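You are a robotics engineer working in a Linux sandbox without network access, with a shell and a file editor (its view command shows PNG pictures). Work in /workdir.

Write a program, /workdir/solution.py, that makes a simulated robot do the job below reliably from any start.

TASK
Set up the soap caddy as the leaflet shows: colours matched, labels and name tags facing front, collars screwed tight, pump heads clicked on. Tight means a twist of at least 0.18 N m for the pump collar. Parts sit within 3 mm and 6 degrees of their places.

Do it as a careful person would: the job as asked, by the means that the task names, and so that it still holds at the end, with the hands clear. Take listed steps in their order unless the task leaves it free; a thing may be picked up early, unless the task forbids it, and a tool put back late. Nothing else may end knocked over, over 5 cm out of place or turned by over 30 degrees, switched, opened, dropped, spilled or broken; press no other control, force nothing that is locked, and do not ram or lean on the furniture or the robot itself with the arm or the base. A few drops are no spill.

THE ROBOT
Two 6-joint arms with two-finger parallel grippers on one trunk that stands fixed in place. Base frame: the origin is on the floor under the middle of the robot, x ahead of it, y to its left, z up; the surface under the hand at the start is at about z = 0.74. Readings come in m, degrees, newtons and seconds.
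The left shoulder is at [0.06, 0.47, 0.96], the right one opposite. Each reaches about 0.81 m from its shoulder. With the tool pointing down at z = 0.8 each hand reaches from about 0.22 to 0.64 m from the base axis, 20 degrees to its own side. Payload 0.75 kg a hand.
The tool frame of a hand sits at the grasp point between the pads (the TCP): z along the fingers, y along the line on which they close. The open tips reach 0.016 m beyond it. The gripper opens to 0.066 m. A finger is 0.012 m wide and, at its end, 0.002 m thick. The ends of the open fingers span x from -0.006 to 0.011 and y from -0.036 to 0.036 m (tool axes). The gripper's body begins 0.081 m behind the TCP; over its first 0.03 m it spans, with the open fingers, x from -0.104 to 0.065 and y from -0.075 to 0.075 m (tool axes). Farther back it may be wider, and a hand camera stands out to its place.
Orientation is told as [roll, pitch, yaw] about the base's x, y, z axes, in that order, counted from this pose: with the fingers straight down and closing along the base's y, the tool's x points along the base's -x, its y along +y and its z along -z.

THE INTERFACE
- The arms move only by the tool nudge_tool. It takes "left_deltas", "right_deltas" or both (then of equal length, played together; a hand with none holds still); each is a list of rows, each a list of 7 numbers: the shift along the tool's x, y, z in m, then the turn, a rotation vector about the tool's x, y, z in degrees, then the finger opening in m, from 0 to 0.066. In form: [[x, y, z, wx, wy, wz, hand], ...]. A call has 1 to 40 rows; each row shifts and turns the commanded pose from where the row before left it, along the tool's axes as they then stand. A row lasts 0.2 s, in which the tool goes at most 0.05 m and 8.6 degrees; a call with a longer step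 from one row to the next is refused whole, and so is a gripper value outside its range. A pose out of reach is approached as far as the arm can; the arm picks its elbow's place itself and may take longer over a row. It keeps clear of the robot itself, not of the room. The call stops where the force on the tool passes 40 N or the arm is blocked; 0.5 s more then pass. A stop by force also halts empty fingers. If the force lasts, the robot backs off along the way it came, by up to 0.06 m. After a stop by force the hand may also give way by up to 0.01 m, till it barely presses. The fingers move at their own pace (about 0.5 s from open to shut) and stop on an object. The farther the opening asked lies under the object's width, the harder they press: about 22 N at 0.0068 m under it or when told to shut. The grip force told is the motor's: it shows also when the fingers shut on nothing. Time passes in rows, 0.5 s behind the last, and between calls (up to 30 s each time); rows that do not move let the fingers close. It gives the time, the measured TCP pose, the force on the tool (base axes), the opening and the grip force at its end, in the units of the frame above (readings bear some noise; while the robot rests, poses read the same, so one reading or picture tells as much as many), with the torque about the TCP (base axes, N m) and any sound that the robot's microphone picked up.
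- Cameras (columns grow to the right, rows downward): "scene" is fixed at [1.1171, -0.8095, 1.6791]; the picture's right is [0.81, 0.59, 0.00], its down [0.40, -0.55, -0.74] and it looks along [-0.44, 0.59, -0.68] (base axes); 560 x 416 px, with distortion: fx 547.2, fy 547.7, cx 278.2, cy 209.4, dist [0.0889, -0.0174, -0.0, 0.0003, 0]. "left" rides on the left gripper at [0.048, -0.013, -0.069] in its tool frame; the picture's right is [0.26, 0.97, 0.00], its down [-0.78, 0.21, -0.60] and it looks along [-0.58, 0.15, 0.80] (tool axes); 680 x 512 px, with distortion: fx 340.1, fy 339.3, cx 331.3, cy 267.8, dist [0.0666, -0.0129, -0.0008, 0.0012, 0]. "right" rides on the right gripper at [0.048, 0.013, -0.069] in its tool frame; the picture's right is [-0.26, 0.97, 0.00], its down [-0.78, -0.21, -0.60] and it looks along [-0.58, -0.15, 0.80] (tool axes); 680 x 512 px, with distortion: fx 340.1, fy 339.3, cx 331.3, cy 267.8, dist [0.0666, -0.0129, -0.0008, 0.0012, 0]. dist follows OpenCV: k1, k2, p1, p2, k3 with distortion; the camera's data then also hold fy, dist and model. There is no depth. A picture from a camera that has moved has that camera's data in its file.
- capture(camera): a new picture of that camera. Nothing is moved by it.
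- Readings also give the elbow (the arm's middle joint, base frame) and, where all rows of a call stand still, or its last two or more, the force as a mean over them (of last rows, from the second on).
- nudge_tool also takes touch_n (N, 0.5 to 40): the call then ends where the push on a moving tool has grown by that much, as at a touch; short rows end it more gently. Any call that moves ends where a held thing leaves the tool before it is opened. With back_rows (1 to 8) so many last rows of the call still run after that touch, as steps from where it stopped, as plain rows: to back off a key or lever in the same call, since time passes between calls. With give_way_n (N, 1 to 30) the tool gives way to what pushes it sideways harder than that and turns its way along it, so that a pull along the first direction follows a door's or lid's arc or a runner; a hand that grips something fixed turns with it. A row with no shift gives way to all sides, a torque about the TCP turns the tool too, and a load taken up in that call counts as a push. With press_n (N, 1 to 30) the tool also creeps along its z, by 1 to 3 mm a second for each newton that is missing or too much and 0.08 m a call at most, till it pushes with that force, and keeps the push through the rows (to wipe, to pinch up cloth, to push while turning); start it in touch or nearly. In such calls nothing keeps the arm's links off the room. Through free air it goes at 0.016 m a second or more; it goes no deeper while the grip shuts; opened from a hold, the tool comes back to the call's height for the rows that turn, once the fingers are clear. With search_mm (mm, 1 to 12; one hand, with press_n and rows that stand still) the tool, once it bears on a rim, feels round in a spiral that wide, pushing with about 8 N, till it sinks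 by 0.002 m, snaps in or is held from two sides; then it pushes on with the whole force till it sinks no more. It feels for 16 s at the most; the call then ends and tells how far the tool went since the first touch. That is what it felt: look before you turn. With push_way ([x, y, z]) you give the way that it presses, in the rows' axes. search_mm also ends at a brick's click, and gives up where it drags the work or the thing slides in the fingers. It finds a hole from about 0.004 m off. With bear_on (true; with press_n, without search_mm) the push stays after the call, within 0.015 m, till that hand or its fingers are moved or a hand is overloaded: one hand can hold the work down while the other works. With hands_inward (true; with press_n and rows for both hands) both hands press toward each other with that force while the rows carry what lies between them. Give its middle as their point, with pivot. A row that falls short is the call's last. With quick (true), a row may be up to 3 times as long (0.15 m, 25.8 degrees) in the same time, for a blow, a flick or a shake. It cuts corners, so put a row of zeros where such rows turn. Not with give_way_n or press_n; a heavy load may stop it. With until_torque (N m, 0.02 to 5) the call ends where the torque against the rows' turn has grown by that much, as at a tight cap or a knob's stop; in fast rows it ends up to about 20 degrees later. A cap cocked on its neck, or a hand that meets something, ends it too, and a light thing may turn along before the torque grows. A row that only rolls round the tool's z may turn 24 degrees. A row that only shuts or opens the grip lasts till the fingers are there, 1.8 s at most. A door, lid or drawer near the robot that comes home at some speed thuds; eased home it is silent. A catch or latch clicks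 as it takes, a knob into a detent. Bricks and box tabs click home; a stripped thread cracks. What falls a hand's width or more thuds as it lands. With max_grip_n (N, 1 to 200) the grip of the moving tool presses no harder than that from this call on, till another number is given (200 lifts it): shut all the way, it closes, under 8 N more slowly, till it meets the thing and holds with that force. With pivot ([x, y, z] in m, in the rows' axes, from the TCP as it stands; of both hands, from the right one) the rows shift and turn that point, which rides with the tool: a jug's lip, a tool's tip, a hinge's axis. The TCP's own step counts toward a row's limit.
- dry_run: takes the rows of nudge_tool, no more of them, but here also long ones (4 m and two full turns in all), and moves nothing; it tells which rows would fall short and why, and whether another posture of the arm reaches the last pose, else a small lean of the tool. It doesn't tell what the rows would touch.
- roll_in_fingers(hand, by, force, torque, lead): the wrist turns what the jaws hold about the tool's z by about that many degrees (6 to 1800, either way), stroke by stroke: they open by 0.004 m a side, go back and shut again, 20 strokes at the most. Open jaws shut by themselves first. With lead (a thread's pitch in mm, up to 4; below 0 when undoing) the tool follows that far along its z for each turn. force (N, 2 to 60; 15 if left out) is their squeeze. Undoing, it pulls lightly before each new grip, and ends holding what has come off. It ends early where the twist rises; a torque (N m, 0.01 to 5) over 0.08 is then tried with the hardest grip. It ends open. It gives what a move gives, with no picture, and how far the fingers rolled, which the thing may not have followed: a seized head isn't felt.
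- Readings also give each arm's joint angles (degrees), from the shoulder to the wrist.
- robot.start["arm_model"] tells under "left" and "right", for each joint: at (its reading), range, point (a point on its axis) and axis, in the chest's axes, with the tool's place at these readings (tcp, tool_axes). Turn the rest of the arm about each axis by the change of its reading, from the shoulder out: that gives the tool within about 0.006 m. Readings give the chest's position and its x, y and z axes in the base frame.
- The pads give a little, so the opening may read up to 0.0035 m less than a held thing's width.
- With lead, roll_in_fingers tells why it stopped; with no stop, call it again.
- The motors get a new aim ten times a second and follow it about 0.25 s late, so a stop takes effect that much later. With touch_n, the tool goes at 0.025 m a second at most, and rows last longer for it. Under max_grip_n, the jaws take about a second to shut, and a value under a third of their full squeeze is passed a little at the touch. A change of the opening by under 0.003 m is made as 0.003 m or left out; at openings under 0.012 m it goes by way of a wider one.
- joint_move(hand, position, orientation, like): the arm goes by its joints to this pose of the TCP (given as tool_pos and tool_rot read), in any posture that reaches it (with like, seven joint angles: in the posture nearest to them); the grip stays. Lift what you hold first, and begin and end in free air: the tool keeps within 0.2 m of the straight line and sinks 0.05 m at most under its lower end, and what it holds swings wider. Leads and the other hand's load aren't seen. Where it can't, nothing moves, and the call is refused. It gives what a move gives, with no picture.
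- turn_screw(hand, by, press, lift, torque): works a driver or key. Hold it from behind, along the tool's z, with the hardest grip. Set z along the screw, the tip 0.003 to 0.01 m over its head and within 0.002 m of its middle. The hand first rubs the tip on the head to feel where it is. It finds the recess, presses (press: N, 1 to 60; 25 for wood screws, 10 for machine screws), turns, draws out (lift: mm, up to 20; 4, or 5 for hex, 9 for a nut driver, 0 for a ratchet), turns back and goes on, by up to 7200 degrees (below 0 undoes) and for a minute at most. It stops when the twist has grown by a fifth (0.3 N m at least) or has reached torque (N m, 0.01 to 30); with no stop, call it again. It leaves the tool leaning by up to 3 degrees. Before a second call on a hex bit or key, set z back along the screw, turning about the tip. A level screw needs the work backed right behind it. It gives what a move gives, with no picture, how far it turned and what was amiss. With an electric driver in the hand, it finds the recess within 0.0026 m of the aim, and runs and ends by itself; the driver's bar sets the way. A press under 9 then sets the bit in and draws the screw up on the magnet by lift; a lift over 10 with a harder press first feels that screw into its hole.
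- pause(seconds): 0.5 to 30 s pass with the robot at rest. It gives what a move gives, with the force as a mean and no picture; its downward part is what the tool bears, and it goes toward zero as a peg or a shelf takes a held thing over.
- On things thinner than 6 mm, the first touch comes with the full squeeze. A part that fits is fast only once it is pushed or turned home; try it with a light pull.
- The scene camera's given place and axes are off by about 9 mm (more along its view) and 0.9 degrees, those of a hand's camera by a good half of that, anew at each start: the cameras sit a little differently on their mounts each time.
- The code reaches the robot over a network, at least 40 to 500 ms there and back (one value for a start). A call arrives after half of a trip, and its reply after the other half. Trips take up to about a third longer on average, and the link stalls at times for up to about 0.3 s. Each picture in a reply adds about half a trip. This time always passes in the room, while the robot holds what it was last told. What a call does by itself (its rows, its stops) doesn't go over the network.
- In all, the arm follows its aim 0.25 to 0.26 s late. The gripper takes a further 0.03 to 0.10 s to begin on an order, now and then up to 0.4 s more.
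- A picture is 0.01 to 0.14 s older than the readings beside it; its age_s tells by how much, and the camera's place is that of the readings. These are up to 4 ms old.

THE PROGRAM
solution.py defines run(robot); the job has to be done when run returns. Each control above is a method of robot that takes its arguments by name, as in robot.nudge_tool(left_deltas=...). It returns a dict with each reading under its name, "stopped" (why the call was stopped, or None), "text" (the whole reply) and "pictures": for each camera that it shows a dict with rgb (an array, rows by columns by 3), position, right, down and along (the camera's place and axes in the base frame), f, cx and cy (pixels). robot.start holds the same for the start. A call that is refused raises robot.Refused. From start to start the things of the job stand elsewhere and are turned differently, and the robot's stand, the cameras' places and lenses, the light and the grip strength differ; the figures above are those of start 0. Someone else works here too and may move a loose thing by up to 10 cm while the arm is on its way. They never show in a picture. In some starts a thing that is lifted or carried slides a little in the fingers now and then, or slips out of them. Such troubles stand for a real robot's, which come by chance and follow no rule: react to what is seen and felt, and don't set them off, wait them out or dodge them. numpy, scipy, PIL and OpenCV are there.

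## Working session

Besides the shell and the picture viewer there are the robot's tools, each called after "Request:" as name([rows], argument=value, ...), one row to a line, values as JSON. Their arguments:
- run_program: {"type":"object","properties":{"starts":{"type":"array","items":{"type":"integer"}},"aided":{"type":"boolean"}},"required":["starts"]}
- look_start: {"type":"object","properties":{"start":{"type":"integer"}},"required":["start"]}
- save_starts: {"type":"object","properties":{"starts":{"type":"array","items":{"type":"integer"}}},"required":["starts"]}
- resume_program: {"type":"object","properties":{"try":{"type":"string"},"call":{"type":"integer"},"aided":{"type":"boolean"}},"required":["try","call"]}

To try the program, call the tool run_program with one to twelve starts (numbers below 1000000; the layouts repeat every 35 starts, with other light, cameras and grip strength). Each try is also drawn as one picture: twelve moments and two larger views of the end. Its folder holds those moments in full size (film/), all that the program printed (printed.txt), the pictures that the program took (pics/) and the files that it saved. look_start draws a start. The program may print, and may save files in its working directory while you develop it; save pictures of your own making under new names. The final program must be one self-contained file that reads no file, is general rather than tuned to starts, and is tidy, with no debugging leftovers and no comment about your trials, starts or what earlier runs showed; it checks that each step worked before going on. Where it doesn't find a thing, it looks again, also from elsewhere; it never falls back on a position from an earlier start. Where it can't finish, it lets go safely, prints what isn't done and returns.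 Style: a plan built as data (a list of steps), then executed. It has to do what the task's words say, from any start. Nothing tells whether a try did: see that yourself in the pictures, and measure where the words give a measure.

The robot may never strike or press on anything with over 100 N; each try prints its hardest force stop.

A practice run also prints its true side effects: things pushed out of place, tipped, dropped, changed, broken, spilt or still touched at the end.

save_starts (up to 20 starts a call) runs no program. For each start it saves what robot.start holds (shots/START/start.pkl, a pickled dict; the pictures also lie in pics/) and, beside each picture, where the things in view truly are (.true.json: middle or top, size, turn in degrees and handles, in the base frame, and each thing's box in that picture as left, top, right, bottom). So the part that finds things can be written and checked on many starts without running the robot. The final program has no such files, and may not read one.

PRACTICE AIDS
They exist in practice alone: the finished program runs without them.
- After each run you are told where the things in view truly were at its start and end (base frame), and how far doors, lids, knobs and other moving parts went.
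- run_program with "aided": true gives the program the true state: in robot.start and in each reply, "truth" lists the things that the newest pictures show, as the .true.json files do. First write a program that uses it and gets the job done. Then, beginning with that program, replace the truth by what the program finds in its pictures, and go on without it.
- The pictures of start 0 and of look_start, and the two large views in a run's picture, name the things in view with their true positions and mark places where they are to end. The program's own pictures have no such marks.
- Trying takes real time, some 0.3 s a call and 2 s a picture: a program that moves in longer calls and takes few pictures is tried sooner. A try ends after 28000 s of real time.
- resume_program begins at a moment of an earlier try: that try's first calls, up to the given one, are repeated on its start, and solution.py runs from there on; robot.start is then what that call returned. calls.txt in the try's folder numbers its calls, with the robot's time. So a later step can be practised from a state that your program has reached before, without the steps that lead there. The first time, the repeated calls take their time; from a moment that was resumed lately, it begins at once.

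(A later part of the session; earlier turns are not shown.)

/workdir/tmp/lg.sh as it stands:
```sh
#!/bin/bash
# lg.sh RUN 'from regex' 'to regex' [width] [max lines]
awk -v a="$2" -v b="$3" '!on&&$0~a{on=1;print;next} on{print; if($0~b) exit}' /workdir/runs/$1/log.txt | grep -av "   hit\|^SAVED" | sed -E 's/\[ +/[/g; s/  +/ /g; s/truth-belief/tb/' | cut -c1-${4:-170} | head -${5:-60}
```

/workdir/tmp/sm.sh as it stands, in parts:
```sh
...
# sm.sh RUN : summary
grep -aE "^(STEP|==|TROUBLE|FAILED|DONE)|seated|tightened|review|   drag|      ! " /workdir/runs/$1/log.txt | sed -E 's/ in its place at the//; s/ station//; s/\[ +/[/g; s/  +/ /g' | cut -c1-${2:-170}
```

Request:
run_program(starts=[43,54,66,103,57,100,63,87,58,38,40,45], aided=true)

```text
start 43: the program ran to its end; ended at 1792 s after 868 calls; force stops 0; side effects: sc clip2 is still touched; sc pump1 is still touched; picture: runs/050_start43/film.png
truly, at the start (base frame, m): square pump bottle middle [0.531, -0.251, 0.803], turned 98.0 degrees; name tag middle [0.626, -0.165, 0.762], turned 90.0 degrees; dip tube pump middle [0.505, 0.257, 0.819], turned 90.0 degrees; lock clip middle [0.709, -0.334, 0.75], turned 90.0 degrees; square pump bottle middle [0.531, -0.166, 0.803], turned 84.0 degrees; name tag middle [0.627, -0.335, 0.762], turned 90.0 degrees; dip tube pump middle [0.505, 0.329, 0.819], turned 90.0 degrees; lock clip middle [0.709, -0.249, 0.75], turned 90.0 degrees; square pump bottle middle [0.532, -0.336, 0.803], turned 94.0 degrees; name tag middle [0.627, -0.25, 0.762], turned 90.0 degrees; dip tube pump middle [0.504, 0.401, 0.819], turned 90.0 degrees; lock clip middle [0.708, -0.164, 0.75], turned 90.0 degrees; pump collar middle [0.603, 0.245, 0.752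], turned 90.0 degrees; press-on pump head middle [0.696, 0.249, 0.754], turned 105.0 degrees; pump collar middle [0.62, 0.35, 0.752], turned 63.0 degrees; press-on pump head middle [0.695, 0.328, 0.754], turned 80.0 degrees
truly, at the end (base frame, m): square pump bottle middle [0.505, -0.087, 0.807], turned 98.0 degrees; name tag middle [0.55, -0.081, 0.778], turned 98.0 degrees; dip tube pump middle [0.505, -0.087, 0.827], turned 161.0 degrees; lock clip middle [0.713, -0.34, 0.75], turned 93.0 degrees; square pump bottle middle [0.496, -0.026, 0.824], turned 98.0 degrees; name tag middle [0.541, -0.009, 0.778], turned 98.0 degrees; dip tube pump middle [0.497, -0.031, 0.843], turned 3.0 degrees; lock clip middle [0.709, -0.256, 0.75], turned 93.0 degrees; square pump bottle middle [0.486, 0.056, 0.807], turned 98.0 degrees; name tag middle [0.531, 0.062, 0.778], turned 98.0 degrees; dip tube pump middle [0.486, 0.056, 0.827], turned -53.0 degrees; lock clip middle [0.529, -0.053, 0.899], turned 93.0 degrees; pump collar middle [0.505, -0.087, 0.864], turned -66.0 degrees; press-on pump head middle [0.696, 0.249, 0.754], turned 106.0 degrees; pump collar middle [0.498, -0.039, 0.88], turned -93.0 degrees; press-on pump head middle [0.695, 0.328, 0.754], turned 81.0 degrees
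FAILED slide the purple lock clip on not found: caddy

start 54: the program ran to its end; ended at 2034 s after 1125 calls; force stops 6, the hardest at 44 N; side effects: sc head0 is still touched; picture: runs/050_start54/film.png
truly, at the start (base frame, m): square pump bottle middle [0.526, -0.247, 0.803], turned 98.0 degrees; name tag middle [0.621, -0.162, 0.762], turned 90.0 degrees; dip tube pump middle [0.504, 0.261, 0.819], turned 90.0 degrees; lock clip middle [0.703, -0.332, 0.75], turned 90.0 degrees; square pump bottle middle [0.526, -0.162, 0.803], turned 84.0 degrees; name tag middle [0.621, -0.332, 0.762], turned 90.0 degrees; dip tube pump middle [0.504, 0.333, 0.819], turned 90.0 degrees; lock clip middle [0.703, -0.247, 0.75], turned 90.0 degrees; square pump bottle middle [0.526, -0.332, 0.803], turned 94.0 degrees; name tag middle [0.621, -0.247, 0.762], turned 90.0 degrees; dip tube pump middle [0.504, 0.405, 0.819], turned 90.0 degrees; lock clip middle [0.703, -0.162, 0.75], turned 90.0 degrees; pump collar middle [0.601, 0.248, 0.752], turned 90.0 degrees; press-on pump head middle [0.694, 0.251, 0.754], turned 105.0 degrees; pump collar middle [0.615, 0.324, 0.752], turned -75.0 degrees; press-on pump head middle [0.694, 0.33, 0.754], turned 80.0 degrees
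truly, at the end (base frame, m): square pump bottle middle [0.512, -0.063, 0.808], turned 90.0 degrees; name tag middle [0.558, -0.063, 0.778], turned 90.0 degrees; dip tube pump middle [0.512, -0.063, 0.827], turned -40.0 degrees; lock clip middle [0.532, -0.063, 0.878], turned 92.0 degrees; square pump bottle middle [0.513, 0.009, 0.807], turned 90.0 degrees; name tag middle [0.559, 0.009, 0.778], turned 90.0 degrees; dip tube pump middle [0.513, 0.009, 0.827], turned 131.0 degrees; lock clip middle [0.52, 0.01, 0.878], turned 87.0 degrees; square pump bottle middle [0.514, 0.081, 0.807], turned 90.0 degrees; name tag middle [0.558, 0.081, 0.778], turned 89.0 degrees; dip tube pump middle [0.513, 0.081, 0.827], turned -60.0 degrees; lock clip middle [0.521, 0.081, 0.878], turned 88.0 degrees; pump collar middle [0.512, -0.064, 0.864], turned -42.0 degrees; press-on pump head middle [0.525, -0.064, 0.896], turned 90.0 degrees; pump collar middle [0.513, 0.009, 0.864], turned 153.0 degrees; press-on pump head middle [0.526, 0.009, 0.896], turned 88.0 degrees
FAILED see that the teal bottle's head faces front the right arm was held up: stopped (right hand): the force on the tool passed its limit at 44 N (the readings are from after the stop); the commanded pose is now the measured one

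start 66: the program crashed; ended at 1082 s after 475 calls; force stops 0; side effects: none; picture: runs/050_start66/film.png
truly, at the start (base frame, m): square pump bottle middle [0.541, -0.264, 0.803], turned 100.0 degrees; name tag middle [0.633, -0.176, 0.762], turned 92.0 degrees; dip tube pump middle [0.502, 0.243, 0.819], turned 92.0 degrees; lock clip middle [0.721, -0.343, 0.75], turned 92.0 degrees; square pump bottle middle [0.538, -0.179, 0.803], turned 86.0 degrees; name tag middle [0.639, -0.346, 0.762], turned 92.0 degrees; dip tube pump middle [0.5, 0.315, 0.819], turned 92.0 degrees; lock clip middle [0.718, -0.258, 0.75], turned 92.0 degrees; square pump bottle middle [0.544, -0.349, 0.803], turned 96.0 degrees; name tag middle [0.636, -0.261, 0.762], turned 92.0 degrees; dip tube pump middle [0.498, 0.387, 0.819], turned 92.0 degrees; lock clip middle [0.715, -0.174, 0.75], turned 92.0 degrees; pump collar middle [0.6, 0.233, 0.752], turned 92.0 degrees; press-on pump head middle [0.693, 0.24, 0.754], turned 107.0 degrees; pump collar middle [0.602, 0.338, 0.752], turned -97.0 degrees; press-on pump head middle [0.69, 0.319, 0.754], turned 82.0 degrees
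truly, at the end (base frame, m): square pump bottle middle [0.523, -0.072, 0.807], turned 94.0 degrees; name tag middle [0.568, -0.069, 0.778], turned 94.0 degrees; dip tube pump middle [0.51, -0.048, 0.875], turned 35.0 degrees; lock clip middle [0.72, -0.344, 0.75], turned 92.0 degrees; square pump bottle middle [0.518, 0.0, 0.807], turned 94.0 degrees; name tag middle [0.563, 0.004, 0.778], turned 94.0 degrees; dip tube pump middle [0.499, 0.315, 0.819], turned 92.0 degrees; lock clip middle [0.717, -0.259, 0.75], turned 92.0 degrees; square pump bottle middle [0.513, 0.072, 0.807], turned 94.0 degrees; name tag middle [0.557, 0.075, 0.778], turned 94.0 degrees; dip tube pump middle [0.497, 0.387, 0.819], turned 92.0 degrees; lock clip middle [0.715, -0.174, 0.75], turned 92.0 degrees; pump collar middle [0.598, 0.233, 0.752], turned 92.0 degrees; press-on pump head middle [0.691, 0.239, 0.754], turned 107.0 degrees; pump collar middle [0.601, 0.338, 0.752], turned -97.0 degrees; press-on pump head middle [0.689, 0.318, 0.754], turned 82.0 degrees
Traceback (most recent call last):
  File "solution.py", line 2347, in run
    trouble=cell.attempt(step)
  File "solution.py", line 2179, in attempt
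    self.review()
    ~~~~~~~~~~~^^
  File "solution.py", line 1349, in review
    self.locate(thing)
    ~~~~~~~~~~~^^^^^^^
  File "solution.py", line 1342, in locate
    self.find_lost(middle[:2])
    ~~~~~~~~~~~~~~^^^^^^^^^^^^
  File "solution.py", line 1357, in find_lost
    self.survey(spot)
    ~~~~~~~~~~~^^^^^^
  File "solution.py", line 1375, in survey
    if str(thing) not in absent and not self.seek(thing, point, shots):
                                        ~~~~~~~~~^^^^^^^^^^^^^^^^^^^^^
  File "solution.py", line 1392, in seek
    hits.append(scan(shot, thing, centre, offsets, SCANNED_YAWS[thing.kind]))
                                                   ~~~~~~~~~~~~^^^^^^^^^^^^
KeyError: 'pump'

start 103: the program ran to its end; ended at 2127 s after 1045 calls; force stops 0; side effects: none; picture: runs/050_start103/film.png
truly, at the start (base frame, m): square pump bottle middle [0.53, -0.255, 0.803], turned 98.0 degrees; name tag middle [0.625, -0.17, 0.762], turned 90.0 degrees; dip tube pump middle [0.508, 0.253, 0.819], turned 90.0 degrees; lock clip middle [0.707, -0.34, 0.75], turned 90.0 degrees; square pump bottle middle [0.53, -0.17, 0.803], turned 84.0 degrees; name tag middle [0.625, -0.34, 0.762], turned 90.0 degrees; dip tube pump middle [0.508, 0.325, 0.819], turned 90.0 degrees; lock clip middle [0.707, -0.255, 0.75], turned 90.0 degrees; square pump bottle middle [0.53, -0.34, 0.803], turned 94.0 degrees; name tag middle [0.625, -0.255, 0.762], turned 90.0 degrees; dip tube pump middle [0.508, 0.397, 0.819], turned 90.0 degrees; lock clip middle [0.707, -0.17, 0.75], turned 90.0 degrees; pump collar middle [0.605, 0.24, 0.752], turned 90.0 degrees; press-on pump head middle [0.698, 0.243, 0.754], turned 105.0 degrees; pump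 collar middle [0.605, 0.325, 0.752], turned 90.0 degrees; press-on pump head middle [0.698, 0.323, 0.754], turned 80.0 degrees
truly, at the end (base frame, m): square pump bottle middle [0.519, -0.035, 0.807], turned 91.0 degrees; name tag middle [0.564, -0.034, 0.778], turned 91.0 degrees; lock clip middle [0.526, -0.034, 0.878], turned 91.0 degrees; square pump bottle middle [0.518, 0.038, 0.807], turned 91.0 degrees; name tag middle [0.563, 0.038, 0.778], turned 90.0 degrees; dip tube pump middle [0.518, 0.038, 0.827], turned 149.0 degrees; lock clip middle [0.848, 0.098, 0.75], turned 129.0 degrees; square pump bottle middle [0.517, 0.11, 0.807], turned 90.0 degrees; name tag middle [0.562, 0.11, 0.778], turned 90.0 degrees; dip tube pump middle [0.517, 0.11, 0.827], turned -28.0 degrees; lock clip middle [0.524, 0.11, 0.878], turned 90.0 degrees; pump collar middle [0.519, -0.035, 0.864], turned -42.0 degrees; press-on pump head middle [0.532, -0.035, 0.896], turned 88.0 degrees; pump collar middle [0.518, 0.038, 0.864], turned -41.0 degrees; press-on pump head middle [0.696, 0.324, 0.754], turned 80.0 degrees; pump collar middle [0.517, 0.11, 0.864], turned -10.0 degrees
FAILED see that the orange lock clip sits right not found: orange clip

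start 57: the program ran to its end; ended at 222 s after 80 calls; force stops 0; side effects: sc tag2 is still touched; picture: runs/050_start57/film.png
truly, at the start (base frame, m): square pump bottle middle [0.481, -0.15, 0.803], turned 98.0 degrees; name tag middle [0.576, -0.065, 0.762], turned 90.0 degrees; dip tube pump middle [0.461, 0.358, 0.819], turned 90.0 degrees; lock clip middle [0.658, -0.235, 0.75], turned 90.0 degrees; square pump bottle middle [0.481, -0.065, 0.803], turned 84.0 degrees; name tag middle [0.576, -0.235, 0.762], turned 90.0 degrees; dip tube pump middle [0.461, 0.43, 0.819], turned 90.0 degrees; lock clip middle [0.658, -0.15, 0.75], turned 90.0 degrees; square pump bottle middle [0.481, -0.235, 0.803], turned 94.0 degrees; name tag middle [0.576, -0.15, 0.762], turned 90.0 degrees; dip tube pump middle [0.461, 0.502, 0.819], turned 90.0 degrees; lock clip middle [0.658, -0.065, 0.75], turned 90.0 degrees; pump collar middle [0.558, 0.345, 0.752], turned 90.0 degrees; press-on pump head middle [0.651, 0.348, 0.754], turned 105.0 degrees; pump collar middle [0.558, 0.43, 0.752], turned 90.0 degrees; press-on pump head middle [0.651, 0.428, 0.754], turned 80.0 degrees
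truly, at the end (base frame, m): square pump bottle middle [0.481, -0.15, 0.803], turned 98.0 degrees; name tag middle [0.576, -0.065, 0.762], turned 90.0 degrees; dip tube pump middle [0.461, 0.358, 0.819], turned 90.0 degrees; lock clip middle [0.658, -0.235, 0.75], turned 90.0 degrees; square pump bottle middle [0.35, -0.138, 0.799], turned 90.0 degrees; name tag middle [0.576, -0.235, 0.762], turned 90.0 degrees; dip tube pump middle [0.461, 0.43, 0.819], turned 90.0 degrees; lock clip middle [0.658, -0.15, 0.75], turned 90.0 degrees; square pump bottle middle [0.481, -0.235, 0.803], turned 94.0 degrees; name tag middle [0.491, 0.037, 0.958], turned 91.0 degrees; dip tube pump middle [0.461, 0.502, 0.819], turned 90.0 degrees; lock clip middle [0.658, -0.065, 0.75], turned 90.0 degrees; pump collar middle [0.558, 0.345, 0.752], turned 90.0 degrees; press-on pump head middle [0.651, 0.348, 0.754], turned 105.0 degrees; pump collar middle [0.558, 0.43, 0.752], turned 90.0 degrees; press-on pump head middle [0.651, 0.428, 0.754], turned 80.0 degrees
FAILED put the purple name tag into its slot no clear route for the left arm

start 100: the program ran to its end; ended at 937 s after 398 calls; force stops 0; side effects: sc bottle1 is still touched; picture: runs/050_start100/film.png
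truly, at the start (base frame, m): square pump bottle middle [0.471, -0.143, 0.803], turned 97.0 degrees; name tag middle [0.568, -0.06, 0.762], turned 89.0 degrees; dip tube pump middle [0.46, 0.365, 0.819], turned 89.0 degrees; lock clip middle [0.647, -0.232, 0.75], turned 89.0 degrees; square pump bottle middle [0.473, -0.059, 0.803], turned 83.0 degrees; name tag middle [0.565, -0.23, 0.762], turned 89.0 degrees; dip tube pump middle [0.461, 0.437, 0.819], turned 89.0 degrees; lock clip middle [0.648, -0.147, 0.75], turned 89.0 degrees; square pump bottle middle [0.47, -0.228, 0.803], turned 93.0 degrees; name tag middle [0.566, -0.145, 0.762], turned 89.0 degrees; dip tube pump middle [0.462, 0.509, 0.819], turned 89.0 degrees; lock clip middle [0.65, -0.062, 0.75], turned 89.0 degrees; pump collar middle [0.556, 0.35, 0.752], turned 89.0 degrees; press-on pump head middle [0.649, 0.352, 0.754], turned 104.0 degrees; pump collar middle [0.558, 0.435, 0.752], turned 89.0 degrees; press-on pump head middle [0.651, 0.431, 0.754], turned 79.0 degrees
truly, at the end (base frame, m): square pump bottle middle [0.47, -0.144, 0.803], turned 97.0 degrees; name tag middle [0.508, 0.039, 0.778], turned 89.0 degrees; dip tube pump middle [0.46, 0.365, 0.819], turned 89.0 degrees; lock clip middle [0.645, -0.233, 0.75], turned 89.0 degrees; square pump bottle middle [0.341, -0.127, 0.839], turned 89.0 degrees; name tag middle [0.51, 0.111, 0.778], turned 89.0 degrees; dip tube pump middle [0.461, 0.437, 0.819], turned 89.0 degrees; lock clip middle [0.647, -0.148, 0.75], turned 89.0 degrees; square pump bottle middle [0.466, 0.184, 0.807], turned 89.0 degrees; name tag middle [0.511, 0.182, 0.778], turned 89.0 degrees; dip tube pump middle [0.462, 0.509, 0.819], turned 89.0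 degrees; lock clip middle [0.648, -0.063, 0.75], turned 89.0 degrees; pump collar middle [0.556, 0.35, 0.752], turned 89.0 degrees; press-on pump head middle [0.649, 0.352, 0.754], turned 104.0 degrees; pump collar middle [0.558, 0.435, 0.752], turned 89.0 degrees; press-on pump head middle [0.651, 0.431, 0.754], turned 79.0 degrees
FAILED stand the orange bottle in its pocket no clear route for the right arm

start 63: the program ran to its end; ended at 834 s after 368 calls; force stops 0; side effects: sc bottle2 is still touched; picture: runs/050_start63/film.png
truly, at the start (base frame, m): square pump bottle middle [0.497, -0.167, 0.803], turned 99.0 degrees; name tag middle [0.59, -0.08, 0.762], turned 91.0 degrees; dip tube pump middle [0.462, 0.34, 0.819], turned 92.0 degrees; lock clip middle [0.676, -0.248, 0.75], turned 91.0 degrees; square pump bottle middle [0.495, -0.082, 0.803], turned 85.0 degrees; name tag middle [0.594, -0.25, 0.762], turned 91.0 degrees; dip tube pump middle [0.46, 0.412, 0.819], turned 92.0 degrees; lock clip middle [0.674, -0.163, 0.75], turned 91.0 degrees; square pump bottle middle [0.499, -0.252, 0.803], turned 96.0 degrees; name tag middle [0.592, -0.165, 0.762], turned 91.0 degrees; dip tube pump middle [0.458, 0.484, 0.819], turned 92.0 degrees; lock clip middle [0.672, -0.078, 0.75], turned 91.0 degrees; pump collar middle [0.559, 0.329, 0.752], turned 92.0 degrees; press-on pump head middle [0.652, 0.335, 0.754], turned 107.0 degrees; pump collar middle [0.557, 0.414, 0.752], turned 92.0 degrees; press-on pump head middle [0.65, 0.415, 0.754], turned 82.0 degrees
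truly, at the end (base frame, m): square pump bottle middle [0.497, -0.168, 0.803], turned 100.0 degrees; name tag middle [0.527, 0.02, 0.778], turned 93.0 degrees; dip tube pump middle [0.462, 0.34, 0.819], turned 92.0 degrees; lock clip middle [0.676, -0.248, 0.75], turned 92.0 degrees; square pump bottle middle [0.37, -0.158, 0.799], turned 90.0 degrees; name tag middle [0.523, 0.092, 0.778], turned 92.0 degrees; dip tube pump middle [0.46, 0.412, 0.819], turned 92.0 degrees; lock clip middle [0.674, -0.163, 0.75], turned 92.0 degrees; square pump bottle middle [0.479, 0.165, 0.849], turned 90.0 degrees; name tag middle [0.52, 0.164, 0.778], turned 93.0 degrees; dip tube pump middle [0.458, 0.484, 0.819], turned 92.0 degrees; lock clip middle [0.671, -0.078, 0.75], turned 92.0 degrees; pump collar middle [0.559, 0.329, 0.752], turned 92.0 degrees; press-on pump head middle [0.652, 0.335, 0.754], turned 107.0 degrees; pump collar middle [0.557, 0.414, 0.752], turned 92.0 degrees; press-on pump head middle [0.65, 0.415, 0.754], turned 82.0 degrees
FAILED stand the purple bottle in its pocket the purple bottle does not go into its place

start 87: the program ran to its end; ended at 1789 s after 968 calls; force stops 6, the hardest at 42 N; side effects: none; picture: runs/050_start87/film.png
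truly, at the start (base frame, m): square pump bottle middle [0.48, -0.368, 0.803], turned 99.0 degrees; name tag middle [0.574, -0.281, 0.762], turned 91.0 degrees; dip tube pump middle [0.451, 0.14, 0.819], turned 91.0 degrees; lock clip middle [0.658, -0.45, 0.75], turned 91.0 degrees; square pump bottle middle [0.479, -0.283, 0.803], turned 85.0 degrees; name tag middle [0.576, -0.451, 0.762], turned 91.0 degrees; dip tube pump middle [0.45, 0.212, 0.819], turned 91.0 degrees; lock clip middle [0.657, -0.365, 0.75], turned 91.0 degrees; square pump bottle middle [0.481, -0.453, 0.803], turned 95.0 degrees; name tag middle [0.575, -0.366, 0.762], turned 91.0 degrees; dip tube pump middle [0.449, 0.284, 0.819], turned 91.0 degrees; lock clip middle [0.656, -0.28, 0.75], turned 91.0 degrees; pump collar middle [0.548, 0.128, 0.752], turned 91.0 degrees; press-on pump head middle [0.641, 0.133, 0.754], turned 106.0 degrees; pump collar middle [0.556, 0.228, 0.752], turned 17.0 degrees; press-on pump head middle [0.641, 0.212, 0.754], turned 81.0 degrees
truly, at the end (base frame, m): square pump bottle middle [0.459, -0.113, 0.807], turned 90.0 degrees; name tag middle [0.505, -0.113, 0.778], turned 90.0 degrees; lock clip middle [0.468, -0.114, 0.878], turned 93.0 degrees; square pump bottle middle [0.46, -0.041, 0.807], turned 90.0 degrees; name tag middle [0.505, -0.042, 0.778], turned 90.0 degrees; lock clip middle [0.467, -0.041, 0.878], turned 90.0 degrees; square pump bottle middle [0.46, 0.031, 0.807], turned 90.0 degrees; name tag middle [0.506, 0.03, 0.778], turned 89.0 degrees; lock clip middle [0.468, 0.031, 0.878], turned 91.0 degrees; pump collar middle [0.459, -0.113, 0.864], turned -71.0 degrees; press-on pump head middle [0.473, -0.114, 0.896], turned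 87.0 degrees; pump collar middle [0.46, -0.041, 0.864], turned -116.0 degrees; press-on pump head middle [0.474, -0.041, 0.896], turned 88.0 degrees; pump collar middle [0.46, 0.031, 0.864], turned 72.0 degrees; press-on pump head middle [0.473, 0.031, 0.896], turned 90.0 degrees; yellow pyjama top middle [0.576, -0.604, 0.774], its own corners (two of the hem, then the upper outer ends) [[0.649, -0.606, 0.742], [0.59, -0.607, 0.741], [0.536, -0.515, 0.744], [0.64, -0.667, 0.741]], the middle of its top edge [0.478, -0.584, 0.742], 19% lying open

start 58: the program ran to its end; ended at 1370 s after 634 calls; force stops 0; side effects: sc collar2 is still touched; picture: runs/050_start58/film.png
truly, at the start (base frame, m): square pump bottle middle [0.48, -0.362, 0.803], turned 98.0 degrees; name tag middle [0.575, -0.278, 0.762], turned 90.0 degrees; dip tube pump middle [0.459, 0.146, 0.819], turned 90.0 degrees; lock clip middle [0.657, -0.448, 0.75], turned 90.0 degrees; square pump bottle middle [0.48, -0.277, 0.803], turned 84.0 degrees; name tag middle [0.575, -0.448, 0.762], turned 90.0 degrees; dip tube pump middle [0.459, 0.218, 0.819], turned 90.0 degrees; lock clip middle [0.657, -0.363, 0.75], turned 90.0 degrees; square pump bottle middle [0.48, -0.447, 0.803], turned 94.0 degrees; name tag middle [0.575, -0.363, 0.762], turned 90.0 degrees; dip tube pump middle [0.459, 0.29, 0.819], turned 90.0 degrees; lock clip middle [0.657, -0.278, 0.75], turned 90.0 degrees; pump collar middle [0.556, 0.133, 0.752], turned 90.0 degrees; press-on pump head middle [0.649, 0.136, 0.754], turned 105.0 degrees; pump collar middle [0.556, 0.218, 0.752], turned 90.0 degrees; press-on pump head middle [0.65, 0.215, 0.754], turned 80.0 degrees
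truly, at the end (base frame, m): square pump bottle middle [0.469, -0.109, 0.807], turned 89.0 degrees; name tag middle [0.514, -0.109, 0.778], turned 89.0 degrees; dip tube pump middle [0.469, -0.109, 0.827], turned -5.0 degrees; lock clip middle [0.657, -0.448, 0.75], turned 90.0 degrees; square pump bottle middle [0.47, -0.037, 0.807], turned 88.0 degrees; name tag middle [0.515, -0.038, 0.778], turned 89.0 degrees; dip tube pump middle [0.47, -0.037, 0.827], turned 147.0 degrees; lock clip middle [0.658, -0.363, 0.75], turned 90.0 degrees; square pump bottle middle [0.474, 0.04, 0.876], turned 90.0 degrees; name tag middle [0.517, 0.034, 0.778], turned 89.0 degrees; dip tube pump middle [0.474, 0.041, 0.896], turned -178.0 degrees; lock clip middle [0.658, -0.278, 0.75], turned 90.0 degrees; pump collar middle [0.469, -0.109, 0.864], turned -73.0 degrees; press-on pump head middle [0.646, 0.136, 0.754], turned 104.0 degrees; pump collar middle [0.47, -0.037, 0.864], turned -46.0 degrees; press-on pump head middle [0.648, 0.216, 0.754], turned 79.0 degrees
FAILED put a collar on the purple bottle not found: purple bottle

start 38: the program ran to its end; ended at 1726 s after 854 calls; force stops 0; side effects: none; picture: runs/050_start38/film.png
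truly, at the start (base frame, m): square pump bottle middle [0.443, -0.204, 0.803], turned 101.0 degrees; name tag middle [0.534, -0.114, 0.762], turned 93.0 degrees; dip tube pump middle [0.397, 0.303, 0.819], turned 93.0 degrees; lock clip middle [0.624, -0.281, 0.75], turned 93.0 degrees; square pump bottle middle [0.439, -0.119, 0.803], turned 87.0 degrees; name tag middle [0.542, -0.284, 0.762], turned 93.0 degrees; dip tube pump middle [0.394, 0.375, 0.819], turned 93.0 degrees; lock clip middle [0.62, -0.196, 0.75], turned 93.0 degrees; square pump bottle middle [0.447, -0.289, 0.803], turned 97.0 degrees; name tag middle [0.538, -0.199, 0.762], turned 93.0 degrees; dip tube pump middle [0.39, 0.446, 0.819], turned 93.0 degrees; lock clip middle [0.616, -0.111, 0.75], turned 93.0 degrees; pump collar middle [0.495, 0.294, 0.752], turned 93.0 degrees; press-on pump head middle [0.587, 0.302, 0.754], turned 108.0 degrees; pump collar middle [0.491, 0.379, 0.752], turned 93.0 degrees; press-on pump head middle [0.584, 0.381, 0.754], turned 83.0 degrees
truly, at the end (base frame, m): square pump bottle middle [0.42, -0.021, 0.807], turned 95.0 degrees; name tag middle [0.466, -0.018, 0.778], turned 94.0 degrees; lock clip middle [0.427, -0.02, 0.878], turned 95.0 degrees; square pump bottle middle [0.415, 0.05, 0.807], turned 95.0 degrees; name tag middle [0.46, 0.054, 0.778], turned 95.0 degrees; lock clip middle [0.423, 0.051, 0.878], turned 95.0 degrees; square pump bottle middle [0.409, 0.122, 0.807], turned 95.0 degrees; name tag middle [0.454, 0.126, 0.778], turned 95.0 degrees; lock clip middle [0.417, 0.124, 0.878], turned 96.0 degrees; pump collar middle [0.42, -0.021, 0.864], turned 81.0 degrees; press-on pump head middle [0.435, -0.02, 0.896], turned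 94.0 degrees; pump collar middle [0.415, 0.05, 0.864], turned 83.0 degrees; press-on pump head middle [0.428, 0.051, 0.896], turned 94.0 degrees; pump collar middle [0.409, 0.122, 0.864], turned -125.0 degrees; press-on pump head middle [0.422, 0.123, 0.896], turned 94.0 degrees; yellow pyjama top middle [0.527, -0.454, 0.775], its own corners (two of the hem, then the upper outer ends) [[0.599, -0.456, 0.742], [0.541, -0.457, 0.741], [0.486, -0.365, 0.744], [0.59, -0.517, 0.741]], the middle of its top edge [0.428, -0.434, 0.742], 19% lying open

start 40: the program ran to its end; ended at 1611 s after 768 calls; force stops 3, the hardest at 43 N; side effects: sc head1 is still touched; picture: runs/050_start40/film.png
truly, at the start (base frame, m): square pump bottle middle [0.434, -0.351, 0.803], turned 99.0 degrees; name tag middle [0.528, -0.265, 0.762], turned 91.0 degrees; dip tube pump middle [0.405, 0.156, 0.819], turned 91.0 degrees; lock clip middle [0.612, -0.434, 0.75], turned 91.0 degrees; square pump bottle middle [0.433, -0.266, 0.803], turned 85.0 degrees; name tag middle [0.53, -0.435, 0.762], turned 91.0 degrees; dip tube pump middle [0.404, 0.228, 0.819], turned 91.0 degrees; lock clip middle [0.611, -0.349, 0.75], turned 91.0 degrees; square pump bottle middle [0.435, -0.436, 0.803], turned 95.0 degrees; name tag middle [0.529, -0.35, 0.762], turned 91.0 degrees; dip tube pump middle [0.404, 0.3, 0.819], turned 91.0 degrees; lock clip middle [0.61, -0.264, 0.75], turned 91.0 degrees; pump collar middle [0.503, 0.144, 0.752], turned 91.0 degrees; press-on pump head middle [0.596, 0.149, 0.754], turned 106.0 degrees; pump collar middle [0.501, 0.229, 0.752], turned 91.0 degrees; press-on pump head middle [0.595, 0.228, 0.754], turned 81.0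 degrees
truly, at the end (base frame, m): square pump bottle middle [0.417, -0.096, 0.807], turned 90.0 degrees; name tag middle [0.463, -0.095, 0.778], turned 90.0 degrees; dip tube pump middle [0.417, -0.095, 0.827], turned 151.0 degrees; lock clip middle [0.425, -0.095, 0.878], turned 92.0 degrees; square pump bottle middle [0.417, -0.023, 0.807], turned 90.0 degrees; name tag middle [0.463, -0.024, 0.778], turned 90.0 degrees; dip tube pump middle [0.417, -0.023, 0.827], turned -35.0 degrees; lock clip middle [0.426, -0.023, 0.878], turned 98.0 degrees; square pump bottle middle [0.417, 0.049, 0.807], turned 90.0 degrees; name tag middle [0.462, 0.048, 0.778], turned 90.0 degrees; dip tube pump middle [0.417, 0.049, 0.827], turned -58.0 degrees; lock clip middle [0.424, 0.049, 0.878], turned 89.0 degrees; pump collar middle [0.417, -0.096, 0.864], turned -40.0 degrees; press-on pump head middle [0.431, -0.095, 0.896], turned 89.0 degrees; pump collar middle [0.417, -0.024, 0.864], turned 108.0 degrees; press-on pump head middle [0.43, -0.024, 0.896], turned 90.0 degrees
FAILED click a head onto the orange bottle the right arm was held up: stopped (right hand): the force on the tool passed its limit at 43 N (the readings are from after the stop); the commanded pose is now the measured one

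start 45: the program ran to its end; ended at 1629 s after 837 calls; force stops 0; side effects: none; picture: runs/050_start45/film.png
truly, at the start (base frame, m): square pump bottle middle [0.432, -0.209, 0.803], turned 98.0 degrees; name tag middle [0.527, -0.123, 0.762], turned 90.0 degrees; dip tube pump middle [0.408, 0.299, 0.819], turned 90.0 degrees; lock clip middle [0.609, -0.293, 0.75], turned 90.0 degrees; square pump bottle middle [0.431, -0.124, 0.803], turned 84.0 degrees; name tag middle [0.527, -0.293, 0.762], turned 90.0 degrees; dip tube pump middle [0.408, 0.371, 0.819], turned 90.0 degrees; lock clip middle [0.609, -0.208, 0.75], turned 90.0 degrees; square pump bottle middle [0.432, -0.294, 0.803], turned 94.0 degrees; name tag middle [0.527, -0.208, 0.762], turned 90.0 degrees; dip tube pump middle [0.407, 0.443, 0.819], turned 90.0 degrees; lock clip middle [0.609, -0.123, 0.75], turned 90.0 degrees; pump collar middle [0.505, 0.287, 0.752], turned 90.0 degrees; press-on pump head middle [0.598, 0.291, 0.754], turned 105.0 degrees; pump collar middle [0.505, 0.372, 0.752], turned 90.0 degrees; press-on pump head middle [0.598, 0.37, 0.754], turned 80.0 degrees
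truly, at the end (base frame, m): square pump bottle middle [0.422, -0.025, 0.807], turned 91.0 degrees; name tag middle [0.467, -0.023, 0.778], turned 91.0 degrees; lock clip middle [0.429, -0.025, 0.878], turned 89.0 degrees; square pump bottle middle [0.42, 0.048, 0.807], turned 91.0 degrees; name tag middle [0.466, 0.049, 0.778], turned 91.0 degrees; dip tube pump middle [0.42, 0.047, 0.827], turned -151.0 degrees; lock clip middle [0.428, 0.048, 0.878], turned 91.0 degrees; square pump bottle middle [0.418, 0.12, 0.807], turned 91.0 degrees; name tag middle [0.463, 0.12, 0.778], turned 92.0 degrees; lock clip middle [0.426, 0.119, 0.878], turned 90.0 degrees; pump collar middle [0.422, -0.025, 0.864], turned 79.0 degrees; press-on pump head middle [0.436, -0.024, 0.896], turned 91.0 degrees; pump collar middle [0.42, 0.048, 0.864], turned 16.0 degrees; press-on pump head middle [0.434, 0.048, 0.896], turned 91.0 degrees; pump collar middle [0.418, 0.12, 0.864], turned -12.0 degrees; press-on pump head middle [0.432, 0.12, 0.896], turned 91.0 degrees
```

```bash
cd /workdir; for s in 43 54 66 103 57 100 63 87 58 38 40 45; do echo "--- $s"; grep -aE "^TROUBLE|review|straighten" runs/050_start$s/log.txt | sed -E 's/TROUBLE //; s/\[ +/[/g; s/  +/ /g' | cut -c1-135 | head -12; done
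```

```text
--- 43
put the purple name tag into its slot : no clear route for the left arm 107
put the purple name tag into its slot : no clear route for the left arm 111
slide the purple lock clip on : the orange bottle is not where it was 787
 review caddy
slide the purple lock clip on : the teal bottle is not where it was 799
 review caddy
--- 54
put a pump into the orange bottle : the pump is not where it was 394
 review pump
click a head onto the teal bottle : the head is not where it was 838
 review head
click a head onto the teal bottle : the right arm was held up: stopped (right hand): the force on the tool passed its limit at 41 N (th
click a head onto the teal bottle : the right arm was held up: stopped (right hand): the force on the tool passed its limit at 42 N (th
see that the teal bottle's head faces front : the right arm was held up: stopped (right hand): the force on the tool passed its limit a
see that the teal bottle's head faces front : the right arm was held up: stopped (right hand): the force on the tool passed its limit a
see that the teal bottle's head faces front : the right arm was held up: stopped (right hand): the force on the tool passed its limit a
see that the teal bottle's head faces front : the right arm was held up: stopped (right hand): the force on the tool passed its limit a
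--- 66
clear the way to the purple tag : the teal bottle slipped out of the fingers 49
 review teal bottle
clear the way to the purple tag : the teal bottle is not where it was 60
 review teal bottle
put a pump into the teal bottle : the pump does not go into its place 449
put a pump into the teal bottle : the pump slipped out of the fingers 460
 review pump
--- 103
put the teal name tag into its slot : the teal tag cannot be passed from hand to hand 245
== straighten orange clip [5.08 -0.9 -0.1 -0. 0.03 0.96]
see that the orange lock clip sits right : the orange clip is not where it was 964
 review orange clip
--- 57
put the purple name tag into its slot : no clear route for the left arm 67
put the purple name tag into its slot : no clear route for the left arm 72
put the purple name tag into its slot : no clear route for the left arm 76
put the purple name tag into its slot : no clear route for the left arm 80
--- 100
put the purple name tag into its slot : the purple tag is not where it was 99
put the teal name tag into its slot : the teal tag is not where it was 258
stand the orange bottle in its pocket : no clear route for the right arm 388
stand the orange bottle in its pocket : no clear route for the right arm 392
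stand the orange bottle in its pocket : no clear route for the right arm 395
stand the orange bottle in its pocket : no clear route for the right arm 398
--- 63
stand the purple bottle in its pocket : the purple bottle is not where it was 262
 review purple bottle
stand the purple bottle in its pocket : the purple bottle is not where it was 272
 review purple bottle
stand the purple bottle in its pocket : the purple bottle does not go into its place 326
stand the purple bottle in its pocket : the purple bottle does not go into its place 368
--- 87
click a head onto the teal bottle : the right arm was held up: stopped (right hand): the force on the tool passed its limit at 41 N (th
click a head onto the teal bottle : the right arm was held up: stopped (right hand): the force on the tool passed its limit at 40 N (th
click a head onto the teal bottle : the right arm was held up: stopped (right hand): the force on the tool passed its limit at 41 N (th
see that the teal bottle's head faces front : the right arm was held up: stopped (right hand): the force on the tool passed its limit a
see that the teal bottle's head faces front : the right arm was held up: stopped (right hand): the force on the tool passed its limit a
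see that the teal bottle's head faces front : the right arm was held up: stopped (right hand): the force on the tool passed its limit a
--- 58
put a collar on the purple bottle : the purple bottle is not where it was 551
 review caddy
 review purple bottle
put a collar on the purple bottle : no clear route for the right arm 558
 review purple bottle
--- 38
--- 40
click a head onto the orange bottle : the head does not click on 722
click a head onto the orange bottle : the right arm was held up: stopped (right hand): the force on the tool passed its limit at 40 N (
click a head onto the orange bottle : the right arm was held up: stopped (right hand): the force on the tool passed its limit at 42 N (
click a head onto the orange bottle : the right arm was held up: stopped (right hand): the force on the tool passed its limit at 43 N (
--- 45
stand the purple bottle in its pocket : the purple bottle is not where it was 157
 review purple bottle
== straighten teal clip [-0.26 0.65 -0. 0. 0. 5.72]
see that the teal lock clip sits right : the teal clip is not where it was 719
 review teal clip
```

```bash
cd /workdir && grep -an "click a head onto the teal" runs/050_start87/log.txt | head -1; tmp/lg.sh 050_start87 'STEP 25' 'STEP 26' 190 45 | grep -v "look.*sighted\|look.*grasp"; echo; tmp/lg.sh 050_start40 'STEP 27' 'TROUBLE.*held up' 190 45 | grep -v "look.*sighted\|look.*grasp"
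```

```text
502:STEP 25 click a head onto the teal bottle call 719 t 1454.8 cpu 236
STEP 25 click a head onto the teal bottle call 719 t 1454.8 cpu 236
== head left lean 42 az 150 down w23.6 cost 2.01 [-55.7 -35.88 144.83] passes 0
 look 215 held [0.79, 0.8, 0.83] [-3.68 -0.7 0.18 2.33 0.16 -2.22]
 look 216 held [0.87, 0.83, 0.79] [-3.96 -0.88 0.54 2.82 -0.11 -1.68]
 look 217 line_up tool [-0.06 -0.03 -0.05 0.03 -0.06 -0.08] l orange bottle:0.11 head:0.91 0.4s
 own [0.56 2.15 16.91 0.87 0.41 -0.34] [-3.66 -0.97 0.09 2.92 0.32 -1.35] tb [-0.77 2.42 0.65]
 look 218 line_up tool [-0.48 -0.39 -0.17 -0.07 0.12 -0.02] r caddy:0.74 orange bottle:0.48 head:0.90 0.3s
 obs [0.79 2.09 17.17 0.8 -0.61 2.63] [-3.99 -0.85 0.05 0.42 -0.35 -3.15] tb [-0.84 1.95 0.2 ]
 reach [0. 0.94 15.22 0.1 0.21 -0.01]
 down [0.91 -0.2 11.21 0.06 -0.09 0.05]
 press 3 [0.71 0.06 6.21 0.05 -0.17 0.12] t=1497.3 F=[2.8 -5.1 6.8] M=[0.06 0.04 0.05] w=23.0/33.1 TRUE c(-1,-0,3d) c(-1,0,0d) c(1,-0,1d) h(-0,-2,-2d)
 press 6 [0.85 -0.31 4.85 -0.19 -0.26 0.14] t=1498.5 F=[4.5 -5.8 12.9] M=[-0.03 0.02 0.03] w=23.0/32.9 TRUE c(-1,-0,3d) c(-1,0,0d) c(1,-0,1d) h(-0,-2,-2d)
 press 9 [-0.07 0.71 2.82 -0.03 -0.15 0.13] t=1499.6 F=[4.1 -6.5 11.3] M=[-0.16 -0.15 -0.03] w=23.0/32.6 TRUE c(-1,1,4d) c(-1,0,0d) c(1,-0,1d) h(-1,-1,-1d)
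 press 12 [-1.34 0.72 0.47 0.1 0.14 0.12] t=1500.8 F=[2.5 -4.1 16.2] M=[-0.09 -0.13 0. ] w=23.0/33.6 TRUE c(-1,-0,3d) c(-1,0,0d) c(1,-0,1d) h(-0,-1,-2d)
 look 219 held [0.69, 0.63, 0.62] [-4.03 -0.91 0.33 0.62 -0.59 -3.55]
 home [-2.01 -0.14 0.27 -0.42 0.27 0.14] t=1500.8 F=[2.5 -4.1 16.2] M=[-0.09 -0.13 0. ] w=23.0/33.6
 seated [-0.04 -0.2 0.15 0.01 -0.06 -2.02] tb [-1.16 1.17 0.07] 755 TRUE c(0,1,3d) c(-1,0,0d) c(1,-0,1d) h(1,-1,-2d)
 click 4 [0.64 0.13 0.61 -0.3 -0.07 0.08] t=1527.6 F=[0.5 0.3 9.3] M=[-0.11 0.09 -0.06] w=0.0/23.6
 click 8 [0.55 0.1 0.87 -0.39 -0.14 0.12] t=1528.5 F=[-1.2 -0.4 16. ] M=[0.07 0.12 -0.02] w=0.0/23.8
 click 12 [0.2 0.08 1.08 -0.45 -0.04 0.13] t=1529.4 F=[2.5 2.9 24.3] M=[0.01 0.16 -0.01] w=0.0/23.3
 click 16 [0.44 0.07 1.26 -0.51 -0.12 0.1 ] t=1530.3 F=[2. 2.4 28.7] M=[0.18 0.05 0.02] w=0.0/24.0
 click 20 [0.68 0.13 1.43 -0.56 -0.25 0.13] t=1531.2 F=[-0.6 -1.5 28.3] M=[0.25 -0.13 0. ] w=0.0/23.8
 ! 1532.4 ['stopped (right hand): the force on the tool passed its limit at 41 N (the readings are from after the stop); the commanded pose is now the measured one']
TROUBLE click a head onto the teal bottle : the right arm was held up: stopped (right hand): the force on the tool passed its limit at 41 N (the readings are from after the stop); the comman
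 click 4 [-1.52 0.35 0.72 -0.14 0.5 0.09] t=1543.7 F=[2.6 2.9 13. ] M=[-0.04 0.16 0.02] w=0.0/0.0
 click 8 [-1.19 0.56 0.81 -0.07 0.4 0.19] t=1544.6 F=[1.1 -0.7 14.9] M=[0.06 0. 0.05] w=0.0/0.1
 click 12 [-0.9 0.84 0.99 -0.06 0.39 0.19] t=1545.6 F=[-0.9 -2.2 18.1] M=[0.22 -0.08 -0.03] w=0.0/0.0
 click 16 [-0.96 0.74 1.16 -0.13 0.33 0.26] t=1546.5 F=[2.5 1. 24.1] M=[0.03 0.14 0.02] w=0.0/0.1
 click 20 [-0.86 0.99 1.33 -0.24 0.26 0.16] t=1547.4 F=[1.1 0.7 29.9] M=[0.3 -0.08 -0.04] w=0.0/0.1
 click 24 [-0.87 0.97 1.61 -0.21 0.24 0.21] t=1548.3 F=[1.2 -0.1 35. ] M=[0.29 -0.03 0.01] w=0.0/0.0
 ! 1549.5 ['stopped (right hand): the force on the tool passed its limit at 40 N (the readings are from after the stop); the commanded pose is now the measured one']
TROUBLE click a head onto the teal bottle : the right arm was held up: stopped (right hand): the force on the tool passed its limit at 40 N (the readings are from after the stop); the comman
 click 4 [-2.17 -1.03 0.78 -0.58 0.5 -0.03] t=1561.8 F=[3.1 3. 13.3] M=[-0.05 0.17 0.01] w=0.0/0.0
 click 8 [-2.07 -1.13 0.87 -0.58 0.49 -0.04] t=1562.7 F=[-0.5 -1.2 14.6] M=[0.17 -0.05 -0.02] w=0.0/0.1
 click 12 [-1.82 -0.94 1.03 -0.55 0.29 -0.02] t=1563.6 F=[2.2 1.4 21.2] M=[0.11 0.05 -0.04] w=0.0/0.0
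 click 16 [-1.73 -1.2 1.09 -0.7 0.22 0.07] t=1564.5 F=[2.5 1.5 24.3] M=[0.04 0.03 -0.01] w=0.0/0.1
 click 20 [-1.72 -1.01 1.37 -0.7 0.15 0.14] t=1565.4 F=[4. 2.2 34.4] M=[0.19 0.12 -0.03] w=0.0/0.1
 click 24 [-1.73 -1.02 1.44 -0.78 0.12 0.16] t=1566.3 F=[3.6 1.4 36.4] M=[0.18 -0.04 -0.02] w=0.0/0.1

STEP 27 click a head onto the orange bottle call 671 t 1466.9 cpu 189
== head left lean 18 az 125 down w23.6 cost 0.26 [-51.47 38.42 144.88] passes 0
 look 198 held [0.8, 0.8, 0.77] [-0.42 -0.02 -0.36 -0.24 0.1 -0.06]
 look 199 held [0.81, 0.81, 0.76] [-0.38 0.01 -0.35 -1.39 0.36 -0.32]
 look 200 line_up tool [-0.07 -0.06 -0.4 -0. 0.03 -0.01] l caddy:0.88 head:0.85 0.4s
 own [-1.59 0.17 19.34 -0.1 -0.2 0.07] [-0.4 -0.02 -0.41 -1.37 0.04 -0.53] tb [-0.4 -0.26 0.15]
 look 201 line_up tool [0.29 -0.18 -0.61 -0.11 0.03 -0.09] r caddy:0.84 head:0.56 0.4s
 obs [-1.4 0.01 19.05 -0.02 0.06 -0.06] [-0.56 0.01 -0.07 -1.2 0.29 -0.46] tb [-0.66 -0.05 0.48]
 reach [-0.12 0.07 18.42 -0.06 0.2 0.13]
 down [1.23 -1.36 12.02 -0.15 -0.08 0.07]
 press 3 [-0.2 0.12 6.09 0.15 0.15 0.04] t=1505.0 F=[3.1 -3.8 5.7] M=[0.1 0.08 -0.01] w=24.0/33.2 TRUE c(1,1,2d) c(1,-0,1d) c(0,0,-1d) h(1,1,-1d) h(1,-0,0d)
 press 6 [-0.04 -0.12 4.07 0.05 -0.22 -0.09] t=1506.6 F=[3.1 -3.2 14.3] M=[0.06 0.04 -0.01] w=24.0/32.8 TRUE c(1,1,2d) c(0,1,1d) c(0,0,-1d) h(1,1,-1d) h(-0,1,0d)
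 press 9 [-0.28 0.33 2.46 0.19 -0.09 -0.08] t=1508.1 F=[2.9 -3.6 11.7] M=[0.13 0.01 0. ] w=24.0/33.0 TRUE c(1,1,2d) c(0,1,1d) c(0,0,-1d) h(1,1,-1d) h(-0,0,0d)
 press 12 [-0.44 0.47 -0.33 0.3 -0.03 -0.09] t=1509.6 F=[1.8 -2.3 17.7] M=[0.07 -0.07 0.02] w=23.8/32.9 TRUE c(1,1,2d) c(0,-0,1d) c(0,0,-1d) h(1,1,-1d) h(-0,0,0d)
 look 202 held [0.73, 0.69, 0.61] [-0.27 0.22 -0.31 -1.7 0.78 -0.29]
 home [-0.62 0.59 -0.06 0.95 -0. -0.08] t=1509.6 F=[1.8 -2.3 17.7] M=[0.07 -0.07 0.02] w=23.8/32.9
 seated [-0.22 0.23 -0.3 0.1 0.05 -0.96] tb [-0.5 0.01 0.9 ] 704 TRUE c(1,1,2d) c(0,-0,1d) c(0,0,-1d) h(1,1,-1d) h(-0,0,0d)
 click 4 [-0.23 0.82 -0.33 0. 0.36 0.37] t=1541.8 F=[1.6 2.4 2.1] M=[0.1 -0.06 -0.01] w=0.0/24.8
 click 8 [0.22 0.94 -0.1 -0.04 0.19 0.44] t=1542.8 F=[3.6 3.4 6.5] M=[-0.05 -0.03 -0.05] w=0.0/25.0
 click 12 [0.72 1.35 0.01 0.05 0.21 0.37] t=1543.8 F=[5. 5.7 12.5] M=[0. 0.02 0.02] w=0.0/24.8
 click 16 [1.57 1.78 0.23 0.21 0.05 0.19] t=1544.9 F=[1.5 0.2 15.1] M=[0.1 -0.19 0.04] w=0.0/25.0
 click 20 [2.26 2.39 0.15 0.38 -0.07 0.2 ] t=1545.9 F=[3.2 5.7 19.8] M=[-0.12 -0.05 0.03] w=0.0/25.1
 click 24 [2.48 2.71 0.47 0.42 -0.12 0.21] t=1546.9 F=[3.6 2.5 26.3] M=[0.14 -0.19 0.03] w=0.0/25.7
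 click 27 [2.7 2.92 0.48 0.48 -0.19 0.22] t=1548.0 F=[6.8 6.5 29.6] M=[-0.06 -0.06 0.04] w=0.0/25.9
 clicked False [-0.52 0.06 138.51 0.07 -0.11 -0.89]
TROUBLE click a head onto the orange bottle : the head does not click on 722
 click 4 [-1.5 -0.71 1.61 -0.25 0.07 0.05] t=1564.5 F=[0.9 1.2 11.4] M=[-0.07 0.07 -0.04] w=0.0/25.5
 click 8 [-1.4 -0.39 1.8 -0.26 0.14 0.04] t=1565.5 F=[-0.4 1.1 15.6] M=[0.04 -0.03 -0.01] w=0.0/25.3
 click 12 [-1.15 -0.07 2.09 -0.02 0.26 -0.09] t=1566.6 F=[-0.8 0.7 20.3] M=[0.03 -0.01 -0.02] w=0.0/25.4
 click 16 [-0.95 -0.05 2.19 0.02 0.22 -0.14] t=1567.6 F=[1.7 2.3 27. ] M=[-0.05 -0.05 -0.01] w=0.0/25.1
 click 20 [-0.95 0.01 2.6 -0.07 0.19 -0.13] t=1568.6 F=[4.9 5. 35.6] M=[-0.16 -0.09 0.02] w=0.0/25.7
 ! 1570.1 ['stopped (right hand): the force on the tool passed its limit at 40 N (the readings are from after the stop); the commanded pose is now the measured one']
TROUBLE click a head onto the orange bottle : the right arm was held up: stopped (right hand): the force on the tool passed its limit at 40 N (the readings are from after the stop); the comm
```

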